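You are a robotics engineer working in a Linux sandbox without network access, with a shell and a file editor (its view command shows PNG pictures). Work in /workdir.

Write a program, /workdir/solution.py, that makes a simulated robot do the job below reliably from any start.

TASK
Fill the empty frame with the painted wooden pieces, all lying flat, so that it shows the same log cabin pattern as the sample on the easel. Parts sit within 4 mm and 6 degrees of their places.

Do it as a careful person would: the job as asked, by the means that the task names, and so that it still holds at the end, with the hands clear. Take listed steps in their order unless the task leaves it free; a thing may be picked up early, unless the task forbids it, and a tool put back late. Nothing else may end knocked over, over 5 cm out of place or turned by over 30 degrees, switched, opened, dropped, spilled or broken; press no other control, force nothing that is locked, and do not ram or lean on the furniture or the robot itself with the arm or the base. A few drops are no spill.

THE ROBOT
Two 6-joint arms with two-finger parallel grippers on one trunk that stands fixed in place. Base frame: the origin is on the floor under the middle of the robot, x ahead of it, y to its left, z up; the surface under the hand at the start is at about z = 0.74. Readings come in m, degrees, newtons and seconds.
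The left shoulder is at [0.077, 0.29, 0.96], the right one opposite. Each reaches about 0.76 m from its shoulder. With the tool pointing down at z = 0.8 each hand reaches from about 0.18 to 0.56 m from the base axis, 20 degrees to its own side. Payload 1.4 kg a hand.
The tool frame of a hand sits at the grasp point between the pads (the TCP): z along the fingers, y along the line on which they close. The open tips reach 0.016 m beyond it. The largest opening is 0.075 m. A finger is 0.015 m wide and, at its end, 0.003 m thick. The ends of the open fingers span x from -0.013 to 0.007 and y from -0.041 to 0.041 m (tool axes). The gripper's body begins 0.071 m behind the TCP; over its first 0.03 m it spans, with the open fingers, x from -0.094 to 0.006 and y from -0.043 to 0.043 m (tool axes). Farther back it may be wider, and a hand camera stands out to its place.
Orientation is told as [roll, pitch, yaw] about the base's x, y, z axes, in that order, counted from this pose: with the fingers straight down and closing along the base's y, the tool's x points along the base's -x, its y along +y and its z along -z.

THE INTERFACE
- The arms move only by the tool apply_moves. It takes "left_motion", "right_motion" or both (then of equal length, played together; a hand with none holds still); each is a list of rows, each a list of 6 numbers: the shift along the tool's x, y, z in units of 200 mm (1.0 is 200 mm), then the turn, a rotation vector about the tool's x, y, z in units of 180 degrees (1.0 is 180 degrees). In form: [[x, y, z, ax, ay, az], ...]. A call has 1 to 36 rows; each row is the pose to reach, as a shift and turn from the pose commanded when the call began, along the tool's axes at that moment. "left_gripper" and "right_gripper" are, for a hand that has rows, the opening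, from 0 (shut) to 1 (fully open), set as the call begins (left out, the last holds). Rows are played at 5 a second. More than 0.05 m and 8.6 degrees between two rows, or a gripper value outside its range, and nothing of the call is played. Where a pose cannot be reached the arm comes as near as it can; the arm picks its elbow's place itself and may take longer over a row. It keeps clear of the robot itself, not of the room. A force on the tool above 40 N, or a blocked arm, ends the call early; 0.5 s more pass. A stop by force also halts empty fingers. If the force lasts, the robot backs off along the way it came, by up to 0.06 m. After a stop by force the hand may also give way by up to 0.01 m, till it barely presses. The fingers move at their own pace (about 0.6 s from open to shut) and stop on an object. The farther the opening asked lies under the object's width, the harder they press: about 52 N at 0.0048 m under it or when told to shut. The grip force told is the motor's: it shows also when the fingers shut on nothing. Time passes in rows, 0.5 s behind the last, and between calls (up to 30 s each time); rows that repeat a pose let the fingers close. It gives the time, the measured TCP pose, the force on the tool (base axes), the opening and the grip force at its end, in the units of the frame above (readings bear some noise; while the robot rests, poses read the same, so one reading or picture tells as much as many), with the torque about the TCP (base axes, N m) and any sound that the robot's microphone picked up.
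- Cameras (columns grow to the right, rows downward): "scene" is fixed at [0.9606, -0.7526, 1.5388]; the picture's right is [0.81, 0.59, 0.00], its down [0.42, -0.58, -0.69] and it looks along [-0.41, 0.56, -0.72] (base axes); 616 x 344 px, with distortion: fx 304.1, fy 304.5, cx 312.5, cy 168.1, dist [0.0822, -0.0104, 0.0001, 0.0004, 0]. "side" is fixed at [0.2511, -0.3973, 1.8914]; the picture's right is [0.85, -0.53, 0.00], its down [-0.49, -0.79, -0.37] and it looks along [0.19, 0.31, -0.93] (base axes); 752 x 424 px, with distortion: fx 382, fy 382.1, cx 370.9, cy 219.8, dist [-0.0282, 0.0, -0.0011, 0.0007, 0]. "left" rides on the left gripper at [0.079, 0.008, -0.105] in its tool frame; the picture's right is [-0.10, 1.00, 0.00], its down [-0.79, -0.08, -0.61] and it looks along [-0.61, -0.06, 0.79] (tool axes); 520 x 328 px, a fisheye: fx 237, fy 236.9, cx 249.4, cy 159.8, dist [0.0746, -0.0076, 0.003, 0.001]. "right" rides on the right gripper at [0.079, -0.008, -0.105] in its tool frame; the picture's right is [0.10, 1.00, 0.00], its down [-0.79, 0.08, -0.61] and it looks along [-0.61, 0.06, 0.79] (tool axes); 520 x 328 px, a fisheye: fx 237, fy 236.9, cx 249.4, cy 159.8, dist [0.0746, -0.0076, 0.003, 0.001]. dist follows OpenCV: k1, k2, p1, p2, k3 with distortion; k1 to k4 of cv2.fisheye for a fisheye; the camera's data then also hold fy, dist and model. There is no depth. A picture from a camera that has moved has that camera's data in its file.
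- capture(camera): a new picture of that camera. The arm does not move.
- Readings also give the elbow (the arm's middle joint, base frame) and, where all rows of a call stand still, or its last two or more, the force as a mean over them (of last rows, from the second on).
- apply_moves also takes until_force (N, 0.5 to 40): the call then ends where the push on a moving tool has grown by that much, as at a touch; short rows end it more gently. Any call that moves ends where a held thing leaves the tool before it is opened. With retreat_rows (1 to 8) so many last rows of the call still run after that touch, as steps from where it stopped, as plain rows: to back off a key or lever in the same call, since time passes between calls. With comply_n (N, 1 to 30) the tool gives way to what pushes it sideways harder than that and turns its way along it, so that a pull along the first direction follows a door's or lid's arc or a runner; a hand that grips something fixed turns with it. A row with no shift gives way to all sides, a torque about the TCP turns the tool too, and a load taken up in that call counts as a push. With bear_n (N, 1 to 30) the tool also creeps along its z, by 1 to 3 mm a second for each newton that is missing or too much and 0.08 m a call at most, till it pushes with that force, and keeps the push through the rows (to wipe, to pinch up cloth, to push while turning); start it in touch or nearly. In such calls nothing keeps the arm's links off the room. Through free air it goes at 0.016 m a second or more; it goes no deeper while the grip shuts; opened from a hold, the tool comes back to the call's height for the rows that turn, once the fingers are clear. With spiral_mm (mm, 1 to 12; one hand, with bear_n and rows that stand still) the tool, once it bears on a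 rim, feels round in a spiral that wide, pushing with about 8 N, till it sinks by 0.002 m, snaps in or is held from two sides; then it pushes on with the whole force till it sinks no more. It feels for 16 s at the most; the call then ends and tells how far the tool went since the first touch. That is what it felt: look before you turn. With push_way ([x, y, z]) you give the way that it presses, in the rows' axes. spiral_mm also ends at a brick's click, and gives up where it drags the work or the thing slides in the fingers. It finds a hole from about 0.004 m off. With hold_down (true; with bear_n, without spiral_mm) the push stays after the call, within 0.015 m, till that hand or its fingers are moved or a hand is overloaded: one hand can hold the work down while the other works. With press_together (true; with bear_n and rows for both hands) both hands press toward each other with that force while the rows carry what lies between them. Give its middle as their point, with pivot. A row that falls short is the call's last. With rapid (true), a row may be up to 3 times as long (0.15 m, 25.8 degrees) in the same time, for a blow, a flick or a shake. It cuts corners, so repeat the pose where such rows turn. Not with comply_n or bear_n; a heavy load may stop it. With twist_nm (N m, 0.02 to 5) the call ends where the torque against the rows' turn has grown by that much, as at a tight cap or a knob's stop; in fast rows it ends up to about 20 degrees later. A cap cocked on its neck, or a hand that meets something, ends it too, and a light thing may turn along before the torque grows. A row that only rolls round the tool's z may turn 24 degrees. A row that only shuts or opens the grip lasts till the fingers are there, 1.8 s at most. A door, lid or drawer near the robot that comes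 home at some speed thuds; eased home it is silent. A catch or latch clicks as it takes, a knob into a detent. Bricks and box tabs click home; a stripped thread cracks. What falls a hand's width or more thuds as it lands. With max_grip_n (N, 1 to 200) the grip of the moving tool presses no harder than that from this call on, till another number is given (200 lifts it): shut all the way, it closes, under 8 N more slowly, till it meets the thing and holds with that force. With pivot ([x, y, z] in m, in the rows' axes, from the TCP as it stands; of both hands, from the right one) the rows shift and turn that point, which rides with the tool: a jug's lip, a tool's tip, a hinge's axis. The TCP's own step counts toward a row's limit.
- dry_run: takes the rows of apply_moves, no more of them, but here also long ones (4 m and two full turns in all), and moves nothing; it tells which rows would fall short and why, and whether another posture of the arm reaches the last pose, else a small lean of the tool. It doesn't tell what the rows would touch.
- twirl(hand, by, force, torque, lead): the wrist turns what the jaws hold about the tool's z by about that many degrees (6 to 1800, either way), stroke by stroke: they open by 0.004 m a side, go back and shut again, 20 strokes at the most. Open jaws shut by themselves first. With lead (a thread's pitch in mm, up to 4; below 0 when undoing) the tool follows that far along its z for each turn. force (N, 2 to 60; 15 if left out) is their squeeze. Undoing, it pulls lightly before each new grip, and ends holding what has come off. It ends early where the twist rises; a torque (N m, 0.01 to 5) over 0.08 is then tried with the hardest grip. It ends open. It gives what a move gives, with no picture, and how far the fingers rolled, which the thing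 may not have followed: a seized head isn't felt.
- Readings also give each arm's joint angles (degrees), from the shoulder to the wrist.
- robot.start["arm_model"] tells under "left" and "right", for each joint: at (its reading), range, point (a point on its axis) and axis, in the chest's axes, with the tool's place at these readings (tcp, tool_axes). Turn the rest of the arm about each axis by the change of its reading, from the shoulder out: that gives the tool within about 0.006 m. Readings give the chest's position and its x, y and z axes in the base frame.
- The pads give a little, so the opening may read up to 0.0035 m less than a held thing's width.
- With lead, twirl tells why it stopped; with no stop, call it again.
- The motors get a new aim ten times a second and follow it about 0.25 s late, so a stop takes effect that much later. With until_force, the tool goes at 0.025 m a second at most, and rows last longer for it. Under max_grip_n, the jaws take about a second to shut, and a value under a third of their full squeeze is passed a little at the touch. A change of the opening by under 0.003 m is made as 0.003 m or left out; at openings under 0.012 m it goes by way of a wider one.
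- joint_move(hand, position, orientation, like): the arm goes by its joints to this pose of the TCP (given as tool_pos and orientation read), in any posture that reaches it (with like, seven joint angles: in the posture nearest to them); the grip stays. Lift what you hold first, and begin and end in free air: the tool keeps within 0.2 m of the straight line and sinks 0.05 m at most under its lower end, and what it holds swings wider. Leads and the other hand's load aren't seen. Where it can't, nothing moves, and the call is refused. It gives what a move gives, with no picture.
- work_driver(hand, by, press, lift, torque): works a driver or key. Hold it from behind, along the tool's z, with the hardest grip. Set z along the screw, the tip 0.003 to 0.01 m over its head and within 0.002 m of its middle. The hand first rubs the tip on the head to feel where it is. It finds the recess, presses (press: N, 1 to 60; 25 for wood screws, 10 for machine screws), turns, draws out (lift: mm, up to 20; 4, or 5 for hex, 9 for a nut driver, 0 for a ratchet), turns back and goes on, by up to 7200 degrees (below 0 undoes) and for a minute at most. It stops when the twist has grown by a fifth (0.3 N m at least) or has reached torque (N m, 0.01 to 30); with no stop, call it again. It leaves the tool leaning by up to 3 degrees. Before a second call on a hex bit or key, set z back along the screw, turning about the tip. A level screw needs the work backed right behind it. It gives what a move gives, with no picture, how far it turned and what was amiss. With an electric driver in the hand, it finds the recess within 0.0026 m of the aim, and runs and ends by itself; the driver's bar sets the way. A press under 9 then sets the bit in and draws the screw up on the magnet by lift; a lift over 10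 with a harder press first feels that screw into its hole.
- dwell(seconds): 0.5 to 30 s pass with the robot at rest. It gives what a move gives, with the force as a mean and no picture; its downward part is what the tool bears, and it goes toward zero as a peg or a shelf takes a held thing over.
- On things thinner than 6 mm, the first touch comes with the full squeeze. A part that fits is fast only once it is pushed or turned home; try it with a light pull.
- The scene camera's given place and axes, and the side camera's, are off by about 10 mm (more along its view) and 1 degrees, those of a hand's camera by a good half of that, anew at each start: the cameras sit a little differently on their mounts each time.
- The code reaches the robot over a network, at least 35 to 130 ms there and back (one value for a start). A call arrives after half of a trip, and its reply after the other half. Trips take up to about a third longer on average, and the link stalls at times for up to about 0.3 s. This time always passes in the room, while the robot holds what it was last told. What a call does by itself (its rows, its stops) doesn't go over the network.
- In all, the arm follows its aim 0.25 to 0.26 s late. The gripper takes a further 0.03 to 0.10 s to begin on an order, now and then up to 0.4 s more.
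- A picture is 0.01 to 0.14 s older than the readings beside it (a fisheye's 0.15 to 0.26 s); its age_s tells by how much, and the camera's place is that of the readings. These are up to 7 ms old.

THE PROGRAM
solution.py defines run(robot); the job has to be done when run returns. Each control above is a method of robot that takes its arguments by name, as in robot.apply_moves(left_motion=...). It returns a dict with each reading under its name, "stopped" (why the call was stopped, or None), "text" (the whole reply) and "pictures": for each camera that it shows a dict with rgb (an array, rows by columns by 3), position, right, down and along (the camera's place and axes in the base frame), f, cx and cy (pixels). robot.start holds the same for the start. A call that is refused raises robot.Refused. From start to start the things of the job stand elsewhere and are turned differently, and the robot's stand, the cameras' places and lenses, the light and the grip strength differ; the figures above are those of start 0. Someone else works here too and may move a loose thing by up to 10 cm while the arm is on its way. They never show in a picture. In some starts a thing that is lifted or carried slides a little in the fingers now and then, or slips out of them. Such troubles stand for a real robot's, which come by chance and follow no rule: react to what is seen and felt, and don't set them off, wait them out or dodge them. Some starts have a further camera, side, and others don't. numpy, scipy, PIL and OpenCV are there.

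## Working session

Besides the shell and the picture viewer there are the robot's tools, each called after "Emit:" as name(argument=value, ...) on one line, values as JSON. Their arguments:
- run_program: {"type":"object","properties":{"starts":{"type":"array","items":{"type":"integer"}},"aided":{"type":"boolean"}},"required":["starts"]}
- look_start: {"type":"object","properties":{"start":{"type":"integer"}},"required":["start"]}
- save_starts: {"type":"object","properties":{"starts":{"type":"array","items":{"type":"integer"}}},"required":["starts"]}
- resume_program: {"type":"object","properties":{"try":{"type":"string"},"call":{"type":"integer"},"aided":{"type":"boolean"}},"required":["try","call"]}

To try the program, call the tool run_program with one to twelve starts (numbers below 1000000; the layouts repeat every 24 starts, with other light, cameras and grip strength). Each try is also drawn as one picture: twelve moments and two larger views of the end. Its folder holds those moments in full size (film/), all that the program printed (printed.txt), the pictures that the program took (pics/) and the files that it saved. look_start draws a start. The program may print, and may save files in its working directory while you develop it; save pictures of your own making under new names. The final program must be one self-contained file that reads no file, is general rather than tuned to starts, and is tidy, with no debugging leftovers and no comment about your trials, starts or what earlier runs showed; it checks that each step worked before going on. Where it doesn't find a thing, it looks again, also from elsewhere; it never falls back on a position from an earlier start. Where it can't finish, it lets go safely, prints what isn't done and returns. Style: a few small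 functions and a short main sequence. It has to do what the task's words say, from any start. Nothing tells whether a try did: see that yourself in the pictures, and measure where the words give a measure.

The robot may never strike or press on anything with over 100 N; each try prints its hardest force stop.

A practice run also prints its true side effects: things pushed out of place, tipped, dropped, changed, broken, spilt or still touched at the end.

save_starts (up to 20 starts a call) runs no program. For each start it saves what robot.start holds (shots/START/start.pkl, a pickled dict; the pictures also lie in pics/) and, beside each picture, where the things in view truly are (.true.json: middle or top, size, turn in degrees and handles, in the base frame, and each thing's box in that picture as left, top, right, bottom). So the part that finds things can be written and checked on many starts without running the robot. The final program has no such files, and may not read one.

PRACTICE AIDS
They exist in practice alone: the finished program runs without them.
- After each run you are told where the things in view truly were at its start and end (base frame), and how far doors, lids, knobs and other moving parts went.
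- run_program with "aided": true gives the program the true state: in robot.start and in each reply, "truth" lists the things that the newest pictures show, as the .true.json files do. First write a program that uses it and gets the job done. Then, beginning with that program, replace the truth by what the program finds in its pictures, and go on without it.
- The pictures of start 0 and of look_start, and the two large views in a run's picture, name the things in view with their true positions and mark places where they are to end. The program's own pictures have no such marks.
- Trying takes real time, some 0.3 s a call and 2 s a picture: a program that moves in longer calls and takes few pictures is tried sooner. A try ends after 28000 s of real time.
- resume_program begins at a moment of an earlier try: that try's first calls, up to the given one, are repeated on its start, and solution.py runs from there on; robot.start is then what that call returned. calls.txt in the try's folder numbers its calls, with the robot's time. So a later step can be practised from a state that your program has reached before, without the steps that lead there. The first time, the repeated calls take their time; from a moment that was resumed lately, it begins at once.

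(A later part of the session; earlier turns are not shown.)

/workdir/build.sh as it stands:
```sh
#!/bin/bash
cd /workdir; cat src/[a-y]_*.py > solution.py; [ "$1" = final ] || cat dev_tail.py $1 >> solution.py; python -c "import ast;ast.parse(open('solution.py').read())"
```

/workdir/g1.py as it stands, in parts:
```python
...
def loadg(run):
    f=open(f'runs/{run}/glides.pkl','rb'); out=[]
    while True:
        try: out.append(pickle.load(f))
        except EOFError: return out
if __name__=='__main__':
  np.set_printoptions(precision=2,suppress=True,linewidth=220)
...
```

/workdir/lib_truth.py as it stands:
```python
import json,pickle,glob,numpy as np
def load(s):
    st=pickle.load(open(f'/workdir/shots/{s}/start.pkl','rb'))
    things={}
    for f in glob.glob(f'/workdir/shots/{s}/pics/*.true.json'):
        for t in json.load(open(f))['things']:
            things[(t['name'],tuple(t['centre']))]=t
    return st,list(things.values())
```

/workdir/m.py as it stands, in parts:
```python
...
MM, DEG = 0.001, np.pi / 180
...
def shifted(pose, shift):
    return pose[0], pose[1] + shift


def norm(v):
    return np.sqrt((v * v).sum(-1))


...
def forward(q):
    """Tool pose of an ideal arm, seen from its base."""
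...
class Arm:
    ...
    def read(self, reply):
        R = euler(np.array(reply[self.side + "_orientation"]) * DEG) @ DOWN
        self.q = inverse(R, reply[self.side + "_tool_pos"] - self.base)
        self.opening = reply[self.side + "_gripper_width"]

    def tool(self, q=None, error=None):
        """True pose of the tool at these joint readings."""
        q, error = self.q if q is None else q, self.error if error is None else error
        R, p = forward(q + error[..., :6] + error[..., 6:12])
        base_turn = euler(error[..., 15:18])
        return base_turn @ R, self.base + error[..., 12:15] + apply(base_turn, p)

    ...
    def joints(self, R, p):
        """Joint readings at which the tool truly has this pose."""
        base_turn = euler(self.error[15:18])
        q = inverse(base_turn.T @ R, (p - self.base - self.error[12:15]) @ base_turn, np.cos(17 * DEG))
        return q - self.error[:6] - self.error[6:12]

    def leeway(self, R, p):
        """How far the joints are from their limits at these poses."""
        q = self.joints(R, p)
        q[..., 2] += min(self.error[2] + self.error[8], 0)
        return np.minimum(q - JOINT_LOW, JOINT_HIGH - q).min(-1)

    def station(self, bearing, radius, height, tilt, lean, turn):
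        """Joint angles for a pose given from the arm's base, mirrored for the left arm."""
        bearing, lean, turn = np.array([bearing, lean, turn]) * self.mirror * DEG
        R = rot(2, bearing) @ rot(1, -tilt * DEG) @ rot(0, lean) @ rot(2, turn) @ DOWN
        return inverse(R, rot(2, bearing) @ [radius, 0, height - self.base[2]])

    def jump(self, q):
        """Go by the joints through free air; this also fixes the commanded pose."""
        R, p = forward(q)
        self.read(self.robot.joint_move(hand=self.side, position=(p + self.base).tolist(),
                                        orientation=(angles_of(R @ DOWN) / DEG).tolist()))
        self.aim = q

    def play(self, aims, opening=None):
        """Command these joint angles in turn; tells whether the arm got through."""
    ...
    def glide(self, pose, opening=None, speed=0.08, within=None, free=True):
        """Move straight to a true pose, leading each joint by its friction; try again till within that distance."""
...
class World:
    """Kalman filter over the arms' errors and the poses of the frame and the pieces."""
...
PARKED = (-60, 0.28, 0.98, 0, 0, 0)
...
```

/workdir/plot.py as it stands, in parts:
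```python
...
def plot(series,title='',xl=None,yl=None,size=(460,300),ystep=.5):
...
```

View /workdir/start0/pics/000_side.png

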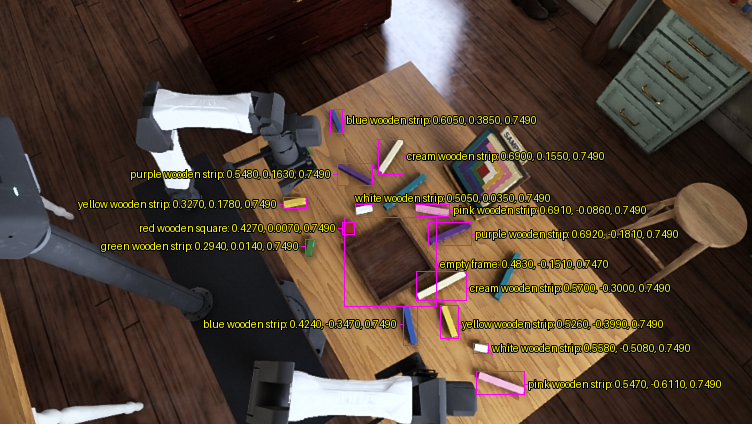

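```bash
cd /workdir && ls runs | tail -20; cat ev.sh lg.sh ed.py mock.py t9.py; ./ev.sh 017_start5
```

```text
013_start2
013_start20
013_start23
013_start6
013_start9
014_start0
014_start3
015_start3
015_start4
016_start21
016_start3
016_start4
017_start0
017_start1
017_start21
017_start3
017_start4
017_start5
018_start5
019_start5
#!/bin/bash
# compact event log
python3 - "$@" <<'P'
import sys,re
def short(t):
    v=[float(x) for x in re.findall(r'-?\d+\.\d*',t[t.index('gaps'):])]
    if max(v[0],v[1],v[3],v[4])<2.2 and min(v[:5])>-2 and abs(v[2])+abs(v[5])<.5: return '.'
    return '[%.0f,%.0f;%.0f,%.0f'%(v[0],v[3],v[1],v[4])+(' z%.0f,%.0f r%.0f'%(-v[2],-v[5],v[6]) if abs(v[2])+abs(v[5])>.5 else '')+']'+('f%.1f'%v[7] if v[7]<.6 else '')
for run in sys.argv[1:]:
    out=[]; cur=''
    for l in open(f'/workdir/runs/{run}/log.txt'):
        m=re.match(r'\[c(\d+) l(\d+)\] (.*)',l)
        if not m: continue
        t=m[3].replace(' piece of ','').replace(' mm',''); t=re.sub(r'\s+',' ',t) if not t.startswith('  ') else t
        if t.startswith('lay'): out.append(cur); cur=f'l{m[2]} {t[4:]}:'
        elif t.startswith('pick'): a=t.split(); cur+=f' P{a[1][0]}({a[4]},{a[6]},{a[8]})'+('' if a[2] in cur else a[2])
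        elif t.startswith(' -> pick'): cur+='' if 'True' in t else '!'
        elif t.startswith('rest'): cur+=' R'
        elif t.startswith('seat'): cur+=' S'+(t.split()[-1] if t.split()[-1]!='0' else '')
        elif t.startswith(('nudge','drag','find','inspect')): cur+=f' {t.split()[0]}@{m[2]}'
        elif t.startswith((' -> seat',' -> nudge',' -> inspect')): cur+=short(t) if 'gaps' in t else '?'
        elif t.startswith(' -> lay'): cur+='' if 'True' in t else ' FAIL'
        elif t.startswith(('STOP','map','end','Trace','note')): cur+=' {'+t[:90]+'}'
    print(run,' | '.join(re.sub(r'^(l\d+ \w\w\w)[a-z]*',r'\1',x) for x in [*out,cur] if not re.fullmatch(r'l\d+ \w+: P.\([^)]*\)( R P.\([^)]*\))? S\.',x)))
P
#!/bin/bash
awk -F'[l\\]]' -v a=$2 -v b=$3 '{ if ($2>=a && $2<=b) print }' /workdir/runs/$1/log.txt | sed 's/ piece of //; s/  */ /g' | cut -c1-${4:-170}
def sub(f,a,b):
    f=[x for x in __import__('glob').glob('/workdir/src/'+f+'_*.py')][0]
    s=open(f).read(); assert s.count(a)==1,(f,a,s.count(a)); open(f,'w').write(s.replace(a,b))
def fn(f,name,new):
    """replace a whole def"""
    import re
    f=[x for x in __import__('glob').glob('/workdir/src/'+f+'_*.py')][0]
    L=open(f).read().split('\n'); i=[k for k,l in enumerate(L) if re.match(r'\s*def '+name+r'\(',l)]; assert len(i)==1,(name,i); i=i[0]
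    ind=len(L[i])-len(L[i].lstrip()); j=i+1
    while j<len(L) and (not L[j].strip() or len(L[j])-len(L[j].lstrip())>ind): j+=1
    while not L[j-1].strip(): j-=1
    if not new:
        while j<len(L) and not L[j].strip(): j+=1
    open(f,'w').write('\n'.join(L[:i]+(new.strip('\n').split('\n') if new else [])+L[j:]))
"""kinematic mock: ideal arm, perfect knowledge"""
from off import *
import types
L=pickle.load(open('layouts.pkl','rb')); EA=pickle.load(open('easels.pkl','rb'))
class Mock:
    class Refused(Exception): pass
    def __init__(s):
        s.start=load(0)[0]; s.pose={}; s.w={'left':.075,'right':.075}; s.t=0; s.worst=0; s.calls=0
    def rep(s):
        r={'stopped':None}
        for h,(R,p) in s.pose.items(): r[h+'_orientation']=angles_of(R@DOWN)/DEG; r[h+'_tool_pos']=p; r[h+'_gripper_width']=s.w[h]
        return r
    def joint_move(s,hand,position,orientation): s.pose[hand]=euler(np.array(orientation)*DEG)@DOWN,np.array(position); s.t+=1.3; return s.rep()
    def apply_moves(s,**k):
        h='left' if 'left_motion' in k else 'right'; rows=np.array(k[h+'_motion']); assert len(rows)<=36
        a=np.r_[np.zeros((1,6)),rows]; Rr=Rotation.from_rotvec(a[:,3:]*np.pi)
        assert norm(np.diff(a[:,:3],axis=0)).max()*.2<.05 and (Rr[:-1].inv()*Rr[1:]).magnitude().max()<8.6*DEG
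        s.pose[h]=chain(s.pose[h],(Rr[-1].as_matrix(),rows[-1,:3]*.2)); s.t+=.2*len(rows)+.6; s.calls+=1
        if h+'_gripper' in k: s.w[h]=k[h+'_gripper']*.075 or s.shut
        return s.rep()
def setup(s):
    rb=Mock(); w=World(rb); e=EA[s]; w.sample=np.array(e); w.easel=easel_boxes(w.sample)
    w.table=np.full((len(np.arange(-0.1,1.0,CELL)),len(np.arange(-1.0,.9,CELL))),.3)
    for t in L[s]:
        if t['name']=='empty':
            yaw=e[3]+wrap(t['yaw']-e[3],np.pi/2); w.put(w.frame,(rot(2,yaw),np.r_[t['xy'],TABLE+.007]),LYING)
        else:
            b=min((p for p in w.pieces if COLOURS[p.colour]==t['name'] and not p.known),key=lambda p:abs(2*p.half[0]-t['L']))
            w.put(b,(rot(2,t['yaw']),np.r_[t['xy'],TABLE+.009]),LYING)
    for a in w.arms: a.friction*=0; a.sag*=0; a.jump(a.station(*PARKED))
    return rb,w
m.discover=lambda *a:True
def fake_look(w,arm,piece=None):
    w.robot.t+=2.3
    for b in w.bodies: b.seen=True; b.fit=1
m.look=fake_look
ev=[]
def tr(name):
    f=getattr(m,name)
    def g(w,*a,**k):
        p=[x for x in a if isinstance(x,Body)][0]; w.robot.shut=2*p.half[1]-.002
        if name=='pick' and abs(a[2][0][1,2])>.05: ev.append('~')
        r=f(w,*a,**k); ev.append({'pick':'','rest':'R','seat':'S','nudge':'n','drag':'d'}[name]+('!' if r is False else '')+(str(round(a[3]/MM)) if name=='seat' and a[3] else '')); return r
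    setattr(m,name,g)
for n in ('pick','rest','seat','nudge','drag'):
    if hasattr(m,n): tr(n)
_play=Arm.play
def play(a,aims,opening=None):
    if len(aims)<=4 and abs(aims[-1]-a.aim).max()>.2:
        st=np.array([a.aim,*aims]); path=np.concatenate([np.linspace(x,y,14) for x,y in zip(st,st[1:])])
        g=room(W[0],a.tool(path),WIDEST,held=held_by(W[0],a)).min()
        if g<.004: ev.append('<%.0f>'%(g/MM))
    return _play(a,aims,opening)
Arm.play=play; W=[0]
if __name__=='__main__':
  for s in map(int,sys.argv[1:]) if sys.argv[1:] else range(24):
    rb,w=setup(s); W[0]=w; out=[]; t=time.process_time()
    for n in ORDER:
        p=w.pieces[n]; ev.clear(); ok=m.lay(w,p,.002); e=''.join(ev)
        if e!='S': out.append(f"{COLOURS[p.colour][:3]}{2*p.half[0]/MM:.0f}:{e}"+('' if ok else ' FAIL'))
        if not ok: w.put(p,chain(w.pose(w.frame),slot_pose(p)),LYING,w.frame)
    print(s,'t%.0f cpu%.0f'%(rb.t,time.process_time()-t),' '.join(out))
from mock import *
rows=[]
for s in range(24):
    rb,w=setup(s); W[0]=w
    for n in ORDER:
        p=w.pieces[n]; R,c=w.pose(p); a=min(w.arms,key=lambda a:norm((c-a.base)[:2])); d=(c-a.base)[:2]; r=norm(d); ang=np.arccos(abs(d@R[:2,0])/r)/DEG
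        near=min(norm(d+k*R[:2,0]*(p.half[0]-.009)) for k in np.linspace(-1,1,21))
        pl=plan_pick(w,p)
        if pl is None:
            others=[o for o in w.pieces if o is not p and o.parent is None]
            for o in others: o.known=False
            free=plan_pick(w,p) is not None
            for o in others: o.known=True
            print(s,str(p),'r %.3f near %.3f ang %.0f'%(r,near,ang),'crowded' if free else 'far',c[:2],'easel %.3f'%w.clearance(carried((R,c),outline(p))[None],boxes=w.easel)[0])
        w.put(p,chain(w.pose(w.frame),slot_pose(p)),LYING,w.frame)
017_start5  {map: missing []} | l6 cre144: Pl(10,0,-2) S[10,10;4,4] nudge@12[3,2;4,4] inspect@15[3,2;4,4] nudge@16[-0,0;4,4] inspect@19[-0,0;5,5] nudge@20. | l41 yel72: Pl(0,0,0) S[0,-0;2,2] inspect@47[0,-0;2,2] nudge@48. | l51 gre72: drag@51 find@54 inspect@54? inspect@55? drag@56 find@59 inspect@59? inspect@60? drag@61 find@64 inspect@64? inspect@65? drag@66 find@69 inspect@69? inspect@70? Pl(-30,-19,33)! find@73 inspect@73? drag@74 find@77 inspect@77? inspect@78? inspect@79? Pl(-30,-19,33) R Pl(0,0,0)! find@87 inspect@87? Pl(0,0,0)! find@90 inspect@90? drag@91 Pl(0,0,0)! find@96 inspect@96? Pl(0,0,0)! find@99 inspect@99? drag@100 Pl(0,0,0)! find@105 inspect@105? Pl(0,0,0) S. | l124 whi54: Pl(10,-12,-20) R Pl(0,0,0)! find@131 inspect@131? Pl(0,0,0) S. | l156 pin126: Pr(0,0,0) S[1,1;0,0 z-4,-0 r-1] inspect@162[1,1;-0,0 z1,0 r-0] | l175 tea162: Pr(0,0,-9) S. {end t 1012.3 cpu 43}
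```

```bash
cd /workdir && cat > x2.py <<'E'
def run(robot):
    world = World(robot); rng = np.random.default_rng(1); out = []
    arm = world.arms[0]
    world.arms[1].jump(world.arms[1].station(*PARKED)); arm.jump(arm.station(*PARKED))
    for n in range(36):
        q = arm.station(rng.uniform(-10, 35), rng.uniform(0.33, 0.5), 0.92, rng.uniform(0, 20), 0, rng.uniform(-90, 40))
        arm.play([q]); pose = shifted(arm.tool(q), np.r_[rng.normal(size=2) * 4 * MM, -0.037])
        arm.glide(pose)
        pose = shifted(pose, np.r_[rng.normal(size=2) * 2 * MM, -0.018])
        variant = n % 3
        f = arm.friction.copy()
        if variant: arm.friction = f * 0.55
        arm.glide(pose, free=not variant)
        if variant: arm.friction = f
        rec = [(arm.q.copy(), arm.aim.copy(), arm.tool()[1] - pose[1])]
        for k in range(4):
            need = arm.joints(*pose) - arm.q
            way = np.sign(need) * (abs(need) > 0.08 * DEG)
            slack = np.maximum(0.5 * arm.friction - way * (arm.aim - arm.q + arm.sag), 0)
            step = way * (abs(need) + slack)
            if variant == 2 and k < 2: step = 0 * step
            arm.play([arm.aim + step * s for s in (0.5, 1, 1)])
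            rec.append((arm.q.copy(), arm.aim.copy(), arm.tool()[1] - pose[1]))
        out.append((variant, arm.joints(*pose), rec))
    pickle.dump(out, open("x2.pkl", "wb"))
E
./build.sh x2.py
```

```text
(no output)
```

Emit:
run_program(starts=[5,3])

```text
start 5: the program crashed; ended at 6 s after 4 calls; force stops 0; side effects: none; picture: runs/020_start5/film.png
truly, at the start (base frame, m): empty frame middle [0.409, 0.043, 0.747], turned -176.0 degrees; red wooden square middle [0.613, 0.128, 0.749], turned -108.0 degrees; white wooden strip middle [0.379, -0.2, 0.749], turned -74.0 degrees; white wooden strip middle [0.64, 0.353, 0.749], turned 76.0 degrees; green wooden strip middle [0.562, 0.277, 0.749], turned -144.0 degrees; green wooden strip middle [0.734, 0.381, 0.749], turned 171.0 degrees; yellow wooden strip middle [0.401, 0.308, 0.749], turned 55.0 degrees; yellow wooden strip middle [0.466, -0.248, 0.749], turned 151.0 degrees; blue wooden strip middle [0.296, 0.489, 0.749], turned -170.0 degrees; blue wooden strip middle [0.418, -0.49, 0.749], turned -140.0 degrees; pink wooden strip middle [0.719, -0.267, 0.749], turned -123.0 degrees; pink wooden strip middle [0.43, -0.41, 0.749], turned 3.0 degrees; purple wooden strip middle [0.494, 0.307, 0.749], turned -84.0 degrees; purple wooden strip middle [0.547, -0.158, 0.749], turned -152.0 degrees; cream wooden strip middle [0.311, 0.3, 0.749], turned 92.0 degrees; cream wooden strip middle [0.626, 0.002, 0.749], turned 106.0 degrees
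truly, at the end (base frame, m): empty frame middle [0.409, 0.043, 0.747], turned -176.0 degrees; red wooden square middle [0.613, 0.128, 0.749], turned -108.0 degrees; white wooden strip middle [0.379, -0.2, 0.749], turned -74.0 degrees; white wooden strip middle [0.64, 0.353, 0.749], turned 76.0 degrees; green wooden strip middle [0.562, 0.277, 0.749], turned -144.0 degrees; green wooden strip middle [0.734, 0.381, 0.749], turned 171.0 degrees; yellow wooden strip middle [0.401, 0.308, 0.749], turned 55.0 degrees; yellow wooden strip middle [0.466, -0.248, 0.749], turned 151.0 degrees; blue wooden strip middle [0.296, 0.489, 0.749], turned -170.0 degrees; blue wooden strip middle [0.418, -0.49, 0.749], turned -140.0 degrees; pink wooden strip middle [0.719, -0.267, 0.749], turned -123.0 degrees; pink wooden strip middle [0.43, -0.41, 0.749], turned 3.0 degrees; purple wooden strip middle [0.494, 0.307, 0.749], turned -84.0 degrees; purple wooden strip middle [0.547, -0.158, 0.749], turned -152.0 degrees; cream wooden strip middle [0.311, 0.3, 0.749], turned 92.0 degrees; cream wooden strip middle [0.626, 0.002, 0.749], turned 106.0 degrees
Traceback (most recent call last):
  File "solution.py", line 1525, in run
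    arm.play([q]); pose = shifted(arm.tool(q), np.r_[rng.normal(size=2) * 4 * MM, -0.037])
    ~~~~~~~~^^^^^
  File "solution.py", line 1488, in _play2
    q0, a0 = a.q.copy(), a.aim.copy(); r = _play(a, aims, *k); t = _N.get("target")
                                           ~~~~~^^^^^^^^^^^^^
  File "solution.py", line 425, in play
    self.jump(self.joints(*shifted(self.tool(), 0.015 * Z)))
    ~~~~~~~~~^^^^^^^^^^^^^^^^^^^^^^^^^^^^^^^^^^^^^^^^^^^^^^^
  File "solution.py", line 404, in jump
    self.read(self.robot.joint_move(hand=self.side, position=(p + self.base).tolist(),
              ~~~~~~~~~~~~~~~~~~~~~^^^^^^^^^^^^^^^^^^^^^^^^^^^^^^^^^^^^^^^^^^^^^^^^^^^
Refused: it found no way there; nothing moved

start 3: the program crashed; ended at 6 s after 4 calls; force stops 0; side effects: none; picture: runs/020_start3/film.png
truly, at the start (base frame, m): empty frame middle [0.381, -0.044, 0.747], turned -92.0 degrees; red wooden square middle [0.671, 0.177, 0.749], turned 91.0 degrees; white wooden strip middle [0.446, -0.353, 0.749], turned -56.0 degrees; white wooden strip middle [0.557, -0.144, 0.749], turned 26.0 degrees; green wooden strip middle [0.395, 0.431, 0.749], turned -94.0 degrees; green wooden strip middle [0.488, 0.407, 0.749], turned -27.0 degrees; yellow wooden strip middle [0.376, 0.138, 0.749], turned 57.0 degrees; yellow wooden strip middle [0.693, -0.266, 0.749], turned 30.0 degrees; blue wooden strip middle [0.528, 0.321, 0.749], turned 37.0 degrees; blue wooden strip middle [0.456, -0.262, 0.749], turned -177.0 degrees; pink wooden strip middle [0.687, -0.178, 0.749], turned 178.0 degrees; pink wooden strip middle [0.461, -0.521, 0.749], turned 22.0 degrees; purple wooden strip middle [0.511, 0.213, 0.749], turned -15.0 degrees;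 purple wooden strip middle [0.328, -0.27, 0.749], turned -60.0 degrees; cream wooden strip middle [0.319, 0.253, 0.749], turned 144.0 degrees; cream wooden strip middle [0.475, -0.2, 0.749], turned -8.0 degrees
truly, at the end (base frame, m): empty frame middle [0.381, -0.044, 0.747], turned -92.0 degrees; red wooden square middle [0.671, 0.177, 0.749], turned 91.0 degrees; white wooden strip middle [0.446, -0.353, 0.749], turned -56.0 degrees; white wooden strip middle [0.557, -0.144, 0.749], turned 26.0 degrees; green wooden strip middle [0.395, 0.431, 0.749], turned -94.0 degrees; green wooden strip middle [0.488, 0.407, 0.749], turned -27.0 degrees; yellow wooden strip middle [0.376, 0.138, 0.749], turned 57.0 degrees; yellow wooden strip middle [0.693, -0.266, 0.749], turned 30.0 degrees; blue wooden strip middle [0.528, 0.321, 0.749], turned 37.0 degrees; blue wooden strip middle [0.456, -0.262, 0.749], turned -177.0 degrees; pink wooden strip middle [0.687, -0.178, 0.749], turned 178.0 degrees; pink wooden strip middle [0.461, -0.521, 0.749], turned 22.0 degrees; purple wooden strip middle [0.511, 0.213, 0.749], turned -15.0 degrees; purple wooden strip middle [0.328, -0.27, 0.749], turned -60.0 degrees; cream wooden strip middle [0.319, 0.253, 0.749], turned 144.0 degrees; cream wooden strip middle [0.475, -0.2, 0.749], turned -8.0 degrees
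Traceback (most recent call last):
  File "solution.py", line 1525, in run
    arm.play([q]); pose = shifted(arm.tool(q), np.r_[rng.normal(size=2) * 4 * MM, -0.037])
    ~~~~~~~~^^^^^
  File "solution.py", line 1488, in _play2
    q0, a0 = a.q.copy(), a.aim.copy(); r = _play(a, aims, *k); t = _N.get("target")
                                           ~~~~~^^^^^^^^^^^^^
  File "solution.py", line 425, in play
    self.jump(self.joints(*shifted(self.tool(), 0.015 * Z)))
    ~~~~~~~~~^^^^^^^^^^^^^^^^^^^^^^^^^^^^^^^^^^^^^^^^^^^^^^^
  File "solution.py", line 404, in jump
    self.read(self.robot.joint_move(hand=self.side, position=(p + self.base).tolist(),
              ~~~~~~~~~~~~~~~~~~~~~^^^^^^^^^^^^^^^^^^^^^^^^^^^^^^^^^^^^^^^^^^^^^^^^^^^
Refused: it found no way there; nothing moved
```

```bash
cd /workdir && python - <<'E'
s=open('x2.py').read()
s=s.replace("""        q = arm.station(rng.uniform(-10, 35), rng.uniform(0.33, 0.5), 0.92, rng.uniform(0, 20), 0, rng.uniform(-90, 40))
""","""        while True:
            q = arm.station(rng.uniform(-10, 35), rng.uniform(0.33, 0.55), 0.88, rng.uniform(0, 25), 0, rng.uniform(-90, 40))
            if arm.leeway(*arm.tool(q)) > 4 * DEG: break
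""").replace("range(36)","range(45)")
open('x2.py','w').write(s)
E
./build.sh x2.py
```

```text
(no output)
```

Emit:
run_program(starts=[5])

```text
start 5: the program ran to its end; ended at 477 s after 317 calls; force stops 0; side effects: none; picture: runs/021_start5/film.png
truly, at the start (base frame, m): empty frame middle [0.409, 0.043, 0.747], turned -176.0 degrees; red wooden square middle [0.613, 0.128, 0.749], turned -108.0 degrees; white wooden strip middle [0.379, -0.2, 0.749], turned -74.0 degrees; white wooden strip middle [0.64, 0.353, 0.749], turned 76.0 degrees; green wooden strip middle [0.562, 0.277, 0.749], turned -144.0 degrees; green wooden strip middle [0.734, 0.381, 0.749], turned 171.0 degrees; yellow wooden strip middle [0.401, 0.308, 0.749], turned 55.0 degrees; yellow wooden strip middle [0.466, -0.248, 0.749], turned 151.0 degrees; blue wooden strip middle [0.296, 0.489, 0.749], turned -170.0 degrees; blue wooden strip middle [0.418, -0.49, 0.749], turned -140.0 degrees; pink wooden strip middle [0.719, -0.267, 0.749], turned -123.0 degrees; pink wooden strip middle [0.43, -0.41, 0.749], turned 3.0 degrees; purple wooden strip middle [0.494, 0.307, 0.749], turned -84.0 degrees; purple wooden strip middle [0.547, -0.158, 0.749], turned -152.0 degrees; cream wooden strip middle [0.311, 0.3, 0.749], turned 92.0 degrees; cream wooden strip middle [0.626, 0.002, 0.749], turned 106.0 degrees
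truly, at the end (base frame, m): empty frame middle [0.409, 0.043, 0.747], turned -176.0 degrees; red wooden square middle [0.613, 0.128, 0.749], turned -108.0 degrees; white wooden strip middle [0.379, -0.2, 0.749], turned -74.0 degrees; white wooden strip middle [0.64, 0.353, 0.749], turned 76.0 degrees; green wooden strip middle [0.562, 0.277, 0.749], turned -144.0 degrees; green wooden strip middle [0.734, 0.381, 0.749], turned 171.0 degrees; yellow wooden strip middle [0.401, 0.308, 0.749], turned 55.0 degrees; yellow wooden strip middle [0.466, -0.248, 0.749], turned 151.0 degrees; blue wooden strip middle [0.296, 0.489, 0.749], turned -170.0 degrees; blue wooden strip middle [0.418, -0.49, 0.749], turned -140.0 degrees; pink wooden strip middle [0.719, -0.267, 0.749], turned -123.0 degrees; pink wooden strip middle [0.43, -0.41, 0.749], turned 3.0 degrees; purple wooden strip middle [0.494, 0.307, 0.749], turned -84.0 degrees; purple wooden strip middle [0.547, -0.158, 0.749], turned -152.0 degrees; cream wooden strip middle [0.311, 0.3, 0.749], turned 92.0 degrees; cream wooden strip middle [0.626, 0.002, 0.749], turned 106.0 degrees
```

```bash
cd /workdir && cat > a2.py <<'E'
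import pickle,numpy as np,sys
np.set_printoptions(precision=2,suppress=True,linewidth=200)
o=pickle.load(open(sys.argv[1]+'/x2.pkl','rb')); D=np.pi/180
for v in range(3):
    e=np.array([[r[2] for r in rec] for vv,t,rec in o if vv==v])*1000
    print(v,'median |e|',np.median(np.linalg.norm(e,axis=2),0),'max',np.linalg.norm(e,axis=2).max(0),'zmin',e[...,2].min(0))
k=0
for vv,t,rec in o:
    if vv==2 and k<3:
        k+=1
        for q,a,e in rec: print('need',(t-q)/D,'lag',(a-q)/D,e*1000)
        print()
E
python a2.py runs/021_start5
```

```text
0 median |e| [1.09 1.7  1.86 0.92 1.31] max [2.16 5.13 8.26 3.61 3.26] zmin [-1.1 -5.  -5.3 -2.3 -1.3]
1 median |e| [4.13 0.93 1.23 1.11 0.83] max [6.12 4.33 3.1  4.99 3.16] zmin [ 1.8 -3.8 -2.4 -1.6 -1.2]
2 median |e| [4.09 4.06 3.94 0.74 1.45] max [5.83 5.7  5.6  2.29 4.92] zmin [ 1.3  1.2  1.1 -2.1 -4.1]
need [-0.22  0.38  0.24 -0.23 -0.25 -0.25] lag [-0.38  0.79  0.44 -0.42 -0.45 -0.5 ] [0.5  1.72 4.1 ]
need [-0.21  0.41  0.16 -0.17 -0.25 -0.24] lag [-0.38  0.81  0.36 -0.35 -0.45 -0.5 ] [0.4  1.62 3.9 ]
need [-0.2   0.41  0.13 -0.14 -0.25 -0.23] lag [-0.37  0.82  0.33 -0.33 -0.45 -0.49] [0.4  1.52 3.8 ]
need [ 0.12  0.21 -0.46  0.46  0.24  0.21] lag [-0.24  1.03 -0.14  0.13 -0.21 -0.28] [ 0.1  -0.48 -0.1 ]
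need [-0.03 -0.23 -0.28  0.21  0.02  0.03] lag [ 0.12  0.8  -0.6   0.35  0.25  0.3 ] [-1.2  -0.28 -3.1 ]

need [-0.07  0.29  0.44 -0.5  -0.01 -0.25] lag [-0.17  0.69  0.64 -0.73  0.21 -0.5 ] [1.   1.06 4.1 ]
need [-0.07  0.23  0.55 -0.64 -0.07 -0.25] lag [-0.18  0.63  0.75 -0.87  0.15 -0.5 ] [1.   0.96 4.  ]
need [-0.06  0.23  0.53 -0.62 -0.06 -0.24] lag [-0.17  0.63  0.73 -0.85  0.16 -0.49] [1.   0.86 3.9 ]
need [-0.11  0.23 -0.58  0.72 -0.17  0.08] lag [-0.21  0.86  0.15 -0.13  0.05 -0.41] [-0.2   0.36 -0.5 ]
need [ 0.01 -0.03 -0.49  0.44  0.01 -0.01] lag [-0.21  0.82 -0.82  0.54 -0.19  0.26] [-1.1  -0.44 -2.3 ]

need [-0.06  0.37 -0.08  0.14  0.11  0.07] lag [-0.13  0.77  0.07 -0.04  0.31  0.18] [0.44 1.22 2.9 ]
need [-0.06  0.4  -0.15  0.18  0.11  0.07] lag [-0.13  0.79 -0.    0.    0.31  0.18] [0.34 1.12 2.8 ]
need [-0.05  0.4  -0.19  0.21  0.11  0.08] lag [-0.12  0.8  -0.04  0.03  0.32  0.19] [0.34 1.02 2.7 ]
need [-0.07 -0.24  0.28 -0.33 -0.15  0.04] lag [-0.14  0.56 -0.06 -0.21  0.17  0.31] [-0.46 -0.08 -0.9 ]
need [-0.06 -0.2   0.28 -0.26  0.05  0.05] lag [-0.13 -0.75  0.4  -0.47 -0.15  0.33] [-0.36  0.52 -0.5 ]
```

```bash
cd /workdir && cat > x3.py <<'E'
def run(robot):
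    world = World(robot); out = []
    arm = world.arms[0]
    world.arms[1].jump(world.arms[1].station(*PARKED)); arm.jump(arm.station(*PARKED))
    J = {}
    rd = arm.read
    def read(r): rd(r); J["j"] = np.array(r["right_joint angles"]); J["f"] = r["right_contact_force"]
    arm.read = read
    q = arm.station(15, 0.45, 0.88, 10, 0, -30); arm.play([q])
    for way in ([0, 1, 0, 0, 0, 0], [0, 0, 1, 0, 0, 0], [0, 0, 0, 1, 0, 0], [0, 0.7, 1, -1.7, 0, 0]):
        for size, n, rows in ((0.2, 14, 2), (0.6, 6, 2), (0.6, 6, 8)):
            for s in (1, -1):
                for k in range(n):
                    step = np.array(way) * size * s * DEG
                    arm.play([arm.aim + step * x for x in np.linspace(0, 1, rows + 1)[1:]])
                    out.append((arm.aim.copy(), arm.q.copy(), J["j"], J["f"]))
    pickle.dump(out, open("x3.pkl", "wb"))
E
./build.sh x3.py; sed -n 1,30p plot.py
```

```text
import numpy as np,cv2
def plot(series,title='',xl=None,yl=None,size=(460,300),ystep=.5):
    im=np.full((size[1],size[0],3),255,np.uint8); X=np.concatenate([s[0] for s in series]); Y=np.concatenate([s[1] for s in series])
    xl=xl or (X.min(),X.max()); yl=yl or (Y.min(),Y.max())
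    f=lambda x,y:(int(10+(x-xl[0])/(xl[1]-xl[0]+1e-12)*(size[0]-20)),int(size[1]-10-(y-yl[0])/(yl[1]-yl[0]+1e-12)*(size[1]-20)))
    for y in np.arange(np.ceil(yl[0]/ystep)*ystep,yl[1]+1e-9,ystep): cv2.line(im,f(xl[0],y),f(xl[1],y),(0,0,0) if abs(y)<1e-9 else (210,210,210))
    for x,y,c in series:
        for a,b in zip(x,y): cv2.circle(im,f(a,b),2,c,-1)
    cv2.putText(im,title+' x[%.2f,%.2f]'%tuple(xl),(5,14),0,.45,(0,0,0)); return im
```

Emit:
run_program(starts=[5])

```text
start 5: the program ran to its end; ended at 281 s after 211 calls; force stops 0; side effects: none; picture: runs/022_start5/film.png
truly, at the start (base frame, m): empty frame middle [0.409, 0.043, 0.747], turned -176.0 degrees; red wooden square middle [0.613, 0.128, 0.749], turned -108.0 degrees; white wooden strip middle [0.379, -0.2, 0.749], turned -74.0 degrees; white wooden strip middle [0.64, 0.353, 0.749], turned 76.0 degrees; green wooden strip middle [0.562, 0.277, 0.749], turned -144.0 degrees; green wooden strip middle [0.734, 0.381, 0.749], turned 171.0 degrees; yellow wooden strip middle [0.401, 0.308, 0.749], turned 55.0 degrees; yellow wooden strip middle [0.466, -0.248, 0.749], turned 151.0 degrees; blue wooden strip middle [0.296, 0.489, 0.749], turned -170.0 degrees; blue wooden strip middle [0.418, -0.49, 0.749], turned -140.0 degrees; pink wooden strip middle [0.719, -0.267, 0.749], turned -123.0 degrees; pink wooden strip middle [0.43, -0.41, 0.749], turned 3.0 degrees; purple wooden strip middle [0.494, 0.307, 0.749], turned -84.0 degrees; purple wooden strip middle [0.547, -0.158, 0.749], turned -152.0 degrees; cream wooden strip middle [0.311, 0.3, 0.749], turned 92.0 degrees; cream wooden strip middle [0.626, 0.002, 0.749], turned 106.0 degrees
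truly, at the end (base frame, m): empty frame middle [0.409, 0.043, 0.747], turned -176.0 degrees; red wooden square middle [0.613, 0.128, 0.749], turned -108.0 degrees; white wooden strip middle [0.379, -0.2, 0.749], turned -74.0 degrees; white wooden strip middle [0.64, 0.353, 0.749], turned 76.0 degrees; green wooden strip middle [0.562, 0.277, 0.749], turned -144.0 degrees; green wooden strip middle [0.734, 0.381, 0.749], turned 171.0 degrees; yellow wooden strip middle [0.401, 0.308, 0.749], turned 55.0 degrees; yellow wooden strip middle [0.466, -0.248, 0.749], turned 151.0 degrees; blue wooden strip middle [0.296, 0.489, 0.749], turned -170.0 degrees; blue wooden strip middle [0.418, -0.49, 0.749], turned -140.0 degrees; pink wooden strip middle [0.719, -0.267, 0.749], turned -123.0 degrees; pink wooden strip middle [0.43, -0.41, 0.749], turned 3.0 degrees; purple wooden strip middle [0.494, 0.307, 0.749], turned -84.0 degrees; purple wooden strip middle [0.547, -0.158, 0.749], turned -152.0 degrees; cream wooden strip middle [0.311, 0.3, 0.749], turned 92.0 degrees; cream wooden strip middle [0.626, 0.002, 0.749], turned 106.0 degrees
```

```bash
cd /workdir && cat > a3.py <<'E'
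import pickle,numpy as np,cv2
from plot import plot
np.set_printoptions(precision=2,suppress=True,linewidth=200)
o=pickle.load(open('runs/022_start5/x3.pkl','rb')); D=np.pi/180
A=np.array([x[0] for x in o])/D; Q=np.array([x[1] for x in o])/D; J=np.array([x[2] for x in o])
print(Q[:3],J[:3])
n=np.arange(len(o)); ims=[]
for j in (1,2,3):
    ims.append(plot([(n,A[:,j]-A[0,j],(200,200,200)),(n,Q[:,j]-A[0,j],(0,0,255)),(n,A[:,j]-Q[:,j]-2,(255,0,0))],'j%d'%j,size=(1400,300),yl=(-6.5,4) if j==3 else (-3.5,4),ystep=1))
cv2.imwrite('v/a.png',np.vstack(ims))
E
python a3.py
```

```text
[[12.01 41.22 69.84 58.57 -0.55 26.75]
 [12.04 41.26 69.79 58.49 -0.5  26.77]
 [12.02 41.68 69.78 58.53 -0.49 26.89]] [[12.  41.2  0.  69.8 58.6 89.5 26.7]
 [12.  41.2  0.  69.8 58.5 89.5 26.7]
 [12.  41.6  0.  69.8 58.5 89.5 26.9]]
```

View /workdir/v/a.png

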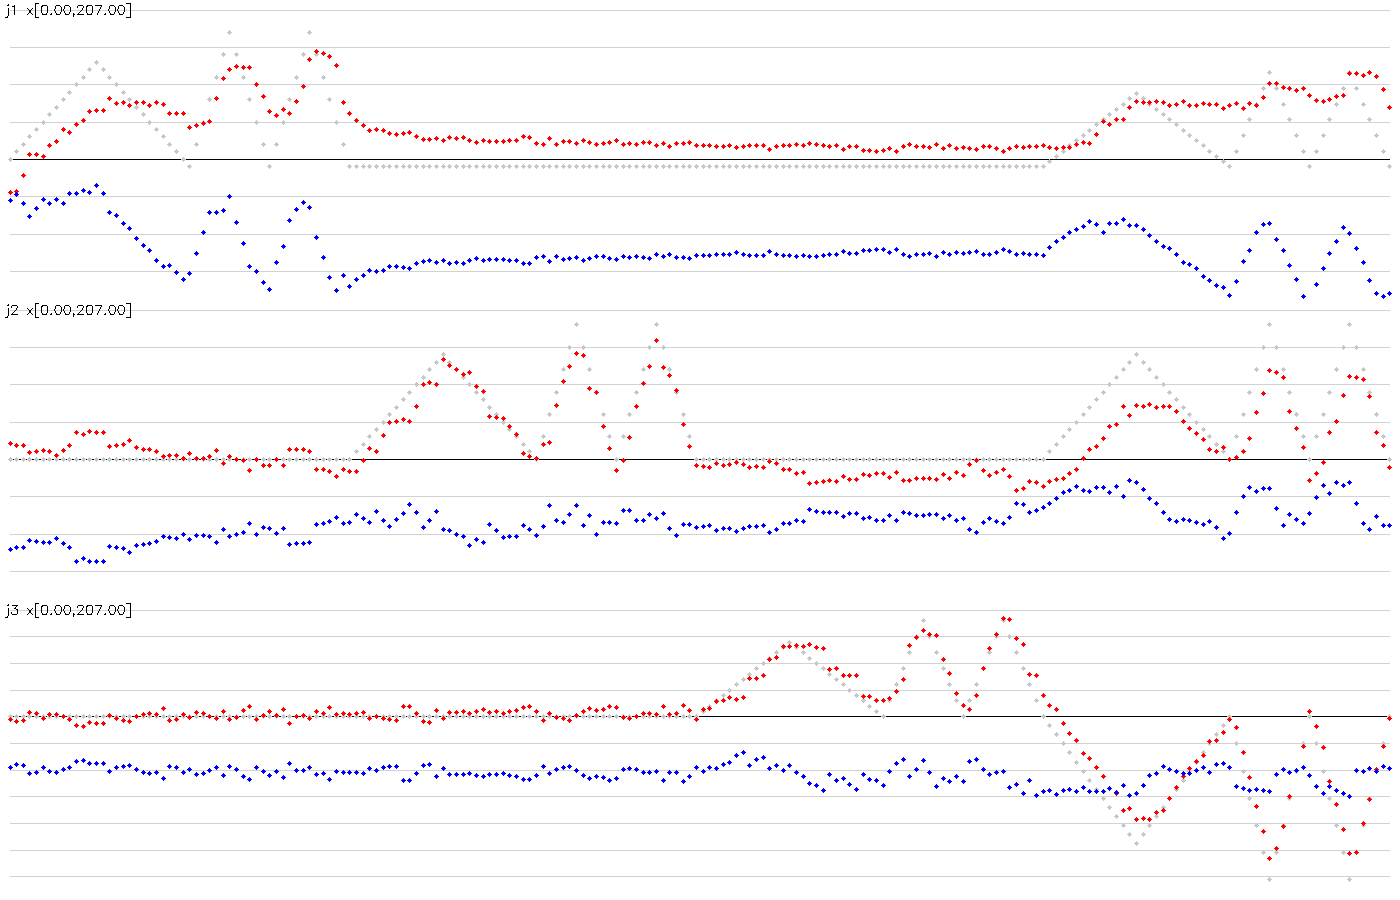

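```bash
cd /workdir && cat > a4.py <<'E'
from off import *
import glob
np.set_printoptions(precision=1,suppress=True,linewidth=200)
rows=[]
for f in sorted(glob.glob('runs/017_*/glides.pkl')):
    F=open(f,'rb'); last=None; att=0
    while True:
        try: side,q0,a0,aims,q1,t,op,r=pickle.load(F)
        except EOFError: break
        if t is None: last=None; continue
        att=att+1 if last is not None and np.allclose(last,t[0]) else 0; last=t[0]
        d=(forward(t[0])[1]-forward(q0)[1])/MM; e=(forward(q1)[1]-forward(t[0])[1])/MM
        rows.append([att,t[1],*d,*e,norm(forward(t[0])[1][:2]),t[0][2]/DEG])
R=np.array(rows)
def st(name,k):
    e=R[k,5:8]; print(name,k.sum(),'|e| pct50/90/99',np.percentile(norm(e),[50,90,99]),'z 1/10/50/90/99',np.percentile(e[:,2],[1,10,50,90,99]),'xy',np.percentile(norm(e[:,:2]),[50,90,99]))
st('free first',(R[:,0]==0)&(R[:,1]==1))
st('free first short',(R[:,0]==0)&(R[:,1]==1)&(R[:,4]>-26))
st('free first long',(R[:,0]==0)&(R[:,1]==1)&(R[:,4]<-26))
st('free first far',(R[:,0]==0)&(R[:,1]==1)&(R[:,8]>.52))
st('free 2nd',(R[:,0]==1)&(R[:,1]==1))
st('free 3rd',(R[:,0]==2)&(R[:,1]==1))
k=(R[:,1]==0)&(abs(R[:,4])<6)
st('slide 1',(R[:,0]==0)&k); st('slide 2',(R[:,0]==1)&(R[:,1]==0)); st('slide 3',(R[:,0]==2)&(R[:,1]==0))
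E
python a4.py
```

```text
free first 470 |e| pct50/90/99 [ 1.4  3.3 44.1] z 1/10/50/90/99 [-4.6 -1.7  0.   1.7 43.6] xy [1.  2.1 8. ]
free first short 234 |e| pct50/90/99 [1.3 2.6 4.9] z 1/10/50/90/99 [-3.8 -1.8  0.1  1.3  4.1] xy [1.  1.9 3. ]
free first long 236 |e| pct50/90/99 [ 1.5  4.3 50.8] z 1/10/50/90/99 [-6.6 -1.7 -0.   2.4 50.1] xy [1.1 2.5 8.5]
free first far 89 |e| pct50/90/99 [1.8 4.1 9.2] z 1/10/50/90/99 [-8.9 -2.1  0.8  2.5  4.4] xy [1.1 2.1 3.9]
free 2nd 56 |e| pct50/90/99 [1.7 3.1 5.5] z 1/10/50/90/99 [-4.7 -2.  -0.   1.8  3. ] xy [1.2 2.1 3.1]
free 3rd 24 |e| pct50/90/99 [2.  5.3 6.6] z 1/10/50/90/99 [-5.2 -3.4 -0.8  2.1  5.4] xy [1.2 2.8 3.5]
slide 1 140 |e| pct50/90/99 [2.  3.9 5.8] z 1/10/50/90/99 [-2.6 -1.1 -0.1  2.3  4.5] xy [1.6 3.  4.8]
slide 2 43 |e| pct50/90/99 [2.2 4.5 7. ] z 1/10/50/90/99 [-4.7 -1.   0.4  2.8  3.6] xy [1.7 3.3 5.3]
slide 3 16 |e| pct50/90/99 [2.8 6.4 9.1] z 1/10/50/90/99 [-7.9 -1.9  0.8  3.1  5.2] xy [2.  3.8 4.8]
```

```bash
cd /workdir && cat > x2.py <<'E'
def run(robot):
    world = World(robot); rng = np.random.default_rng(1); out = []
    arm = world.arms[0]
    world.arms[1].jump(world.arms[1].station(*PARKED)); arm.jump(arm.station(*PARKED))
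    q = arm.station(15, 0.45, 0.88, 10, 0, -30); arm.play([q]); stair = []
    for way in ([0, 1, 0, 0, 0, 0], [0, 0, 1, 0, 0, 0], [0, 0, 0, 1, 0, 0]):
        for s in (1, -1):
            for k in range(16):
                arm.jump(arm.aim + np.array(way) * 0.2 * s * DEG); stair.append((arm.aim.copy(), arm.q.copy()))
    pickle.dump(stair, open("x3.pkl", "wb"))
    for n in range(30):
        while True:
            q = arm.station(rng.uniform(-10, 35), rng.uniform(0.33, 0.55), 0.88, rng.uniform(0, 25), 0, rng.uniform(-90, 40))
            if arm.leeway(*arm.tool(q)) > 4 * DEG: break
        d1, d2 = np.r_[rng.normal(size=2) * 4 * MM, -0.037], np.r_[rng.normal(size=2) * 2 * MM, -0.018]
        for variant in range(3):
            arm.play([q]); pose = shifted(arm.tool(q), d1)
            arm.glide(pose)
            pose = shifted(pose, d2); t = arm.joints(*pose); q0 = arm.q.copy()
            aim = t + arm.friction * np.tanh((t - arm.q) / (0.1 * DEG)) - arm.sag
            if variant == 0: arm.glide(pose)
            if variant == 1: arm.play([(arm.aim + aim) / 2, aim, aim])
            if variant == 2: arm.jump(aim)
            out.append((variant, t, q0, arm.q.copy(), arm.aim.copy(), arm.tool()[1] - pose[1]))
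    pickle.dump(out, open("x2.pkl", "wb"))
E
./build.sh x2.py
```

```text
(no output)
```

Emit:
run_program(starts=[5])

```text
start 5: the program ran to its end; ended at 479 s after 369 calls; force stops 0; side effects: none; picture: runs/023_start5/film.png
truly, at the start (base frame, m): empty frame middle [0.409, 0.043, 0.747], turned -176.0 degrees; red wooden square middle [0.613, 0.128, 0.749], turned -108.0 degrees; white wooden strip middle [0.379, -0.2, 0.749], turned -74.0 degrees; white wooden strip middle [0.64, 0.353, 0.749], turned 76.0 degrees; green wooden strip middle [0.562, 0.277, 0.749], turned -144.0 degrees; green wooden strip middle [0.734, 0.381, 0.749], turned 171.0 degrees; yellow wooden strip middle [0.401, 0.308, 0.749], turned 55.0 degrees; yellow wooden strip middle [0.466, -0.248, 0.749], turned 151.0 degrees; blue wooden strip middle [0.296, 0.489, 0.749], turned -170.0 degrees; blue wooden strip middle [0.418, -0.49, 0.749], turned -140.0 degrees; pink wooden strip middle [0.719, -0.267, 0.749], turned -123.0 degrees; pink wooden strip middle [0.43, -0.41, 0.749], turned 3.0 degrees; purple wooden strip middle [0.494, 0.307, 0.749], turned -84.0 degrees; purple wooden strip middle [0.547, -0.158, 0.749], turned -152.0 degrees; cream wooden strip middle [0.311, 0.3, 0.749], turned 92.0 degrees; cream wooden strip middle [0.626, 0.002, 0.749], turned 106.0 degrees
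truly, at the end (base frame, m): empty frame middle [0.409, 0.043, 0.747], turned -176.0 degrees; red wooden square middle [0.613, 0.128, 0.749], turned -108.0 degrees; white wooden strip middle [0.379, -0.2, 0.749], turned -74.0 degrees; white wooden strip middle [0.64, 0.353, 0.749], turned 76.0 degrees; green wooden strip middle [0.562, 0.277, 0.749], turned -144.0 degrees; green wooden strip middle [0.734, 0.381, 0.749], turned 171.0 degrees; yellow wooden strip middle [0.401, 0.308, 0.749], turned 55.0 degrees; yellow wooden strip middle [0.466, -0.248, 0.749], turned 151.0 degrees; blue wooden strip middle [0.296, 0.489, 0.749], turned -170.0 degrees; blue wooden strip middle [0.418, -0.49, 0.749], turned -140.0 degrees; pink wooden strip middle [0.719, -0.267, 0.749], turned -123.0 degrees; pink wooden strip middle [0.43, -0.41, 0.749], turned 3.0 degrees; purple wooden strip middle [0.494, 0.307, 0.749], turned -84.0 degrees; purple wooden strip middle [0.547, -0.158, 0.749], turned -152.0 degrees; cream wooden strip middle [0.311, 0.3, 0.749], turned 92.0 degrees; cream wooden strip middle [0.626, 0.002, 0.749], turned 106.0 degrees
```

```bash
cd /workdir && cat > a3.py <<'E'
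import pickle,numpy as np,cv2
np.set_printoptions(precision=2,suppress=True,linewidth=250)
o=pickle.load(open('runs/023_start5/x3.pkl','rb')); D=np.pi/180
A=np.array([x[0] for x in o])/D; Q=np.array([x[1] for x in o])/D
for j in (1,2,3): print(j,np.round((A-Q)[32*j-32:32*j,j],1).tolist())
o=pickle.load(open('runs/023_start5/x2.pkl','rb'))
for v in range(3):
    e=np.array([x[5] for x in o if x[0]==v])*1000; lag=np.array([(x[4]-x[3])*np.sign(x[1]-x[2]) for x in o if x[0]==v])/D
    print(v,'mean',e.mean(0),'sd',e.std(0),'|e|',np.percentile(np.linalg.norm(e,axis=1),[50,90,100]),'lag',lag.mean(0),lag.std(0))
E
python a3.py
```

```text
1 [0.7, 0.8, 1.0, 0.9, 0.8, 0.9, 0.8, 0.8, 1.0, 0.8, 1.0, 0.8, 1.0, 1.0, 0.9, 1.0, 0.8, 0.6, 0.5, 0.1, -0.0, -0.2, -0.4, -0.5, -0.7, -1.0, -1.1, -1.0, -1.1, -0.9, -1.2, -1.5]
2 [0.2, 0.2, 0.3, 0.0, 0.3, 0.1, 0.1, 0.3, 0.2, 0.4, 0.3, -0.1, 0.1, -0.1, 0.0, 0.4, 0.1, -0.1, -0.4, -0.1, -0.1, -0.2, -0.2, -0.1, -0.0, 0.1, -0.1, -0.1, -0.1, -0.0, -0.0, -0.0]
3 [-0.0, 0.0, 0.2, 0.5, 0.2, 0.4, -0.0, 0.3, 0.5, 0.1, 0.3, 0.1, 0.3, 0.5, 0.2, 0.6, 0.3, 0.0, 0.3, 0.1, -0.2, -0.1, -0.2, -0.4, -0.6, -0.7, -0.6, -0.5, -0.3, -0.5, -0.4, -0.5]
0 mean [0.02 0.28 0.09] sd [0.73 0.71 1.11] |e| [1.24 1.82 3.81] lag [0.22 0.71 0.43 0.42 0.3  0.35] [0.14 0.29 0.27 0.25 0.16 0.19]
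1 mean [-0.27  0.07  0.13] sd [0.93 0.78 0.96] |e| [1.47 2.32 3.12] lag [0.21 0.81 0.36 0.41 0.23 0.34] [0.13 0.2  0.26 0.23 0.15 0.16]
2 mean [0.06 0.25 0.14] sd [0.95 0.87 1.06] |e| [1.37 2.02 4.93] lag [0.2  0.68 0.5  0.47 0.23 0.33] [0.15 0.2  0.23 0.26 0.15 0.17]
```

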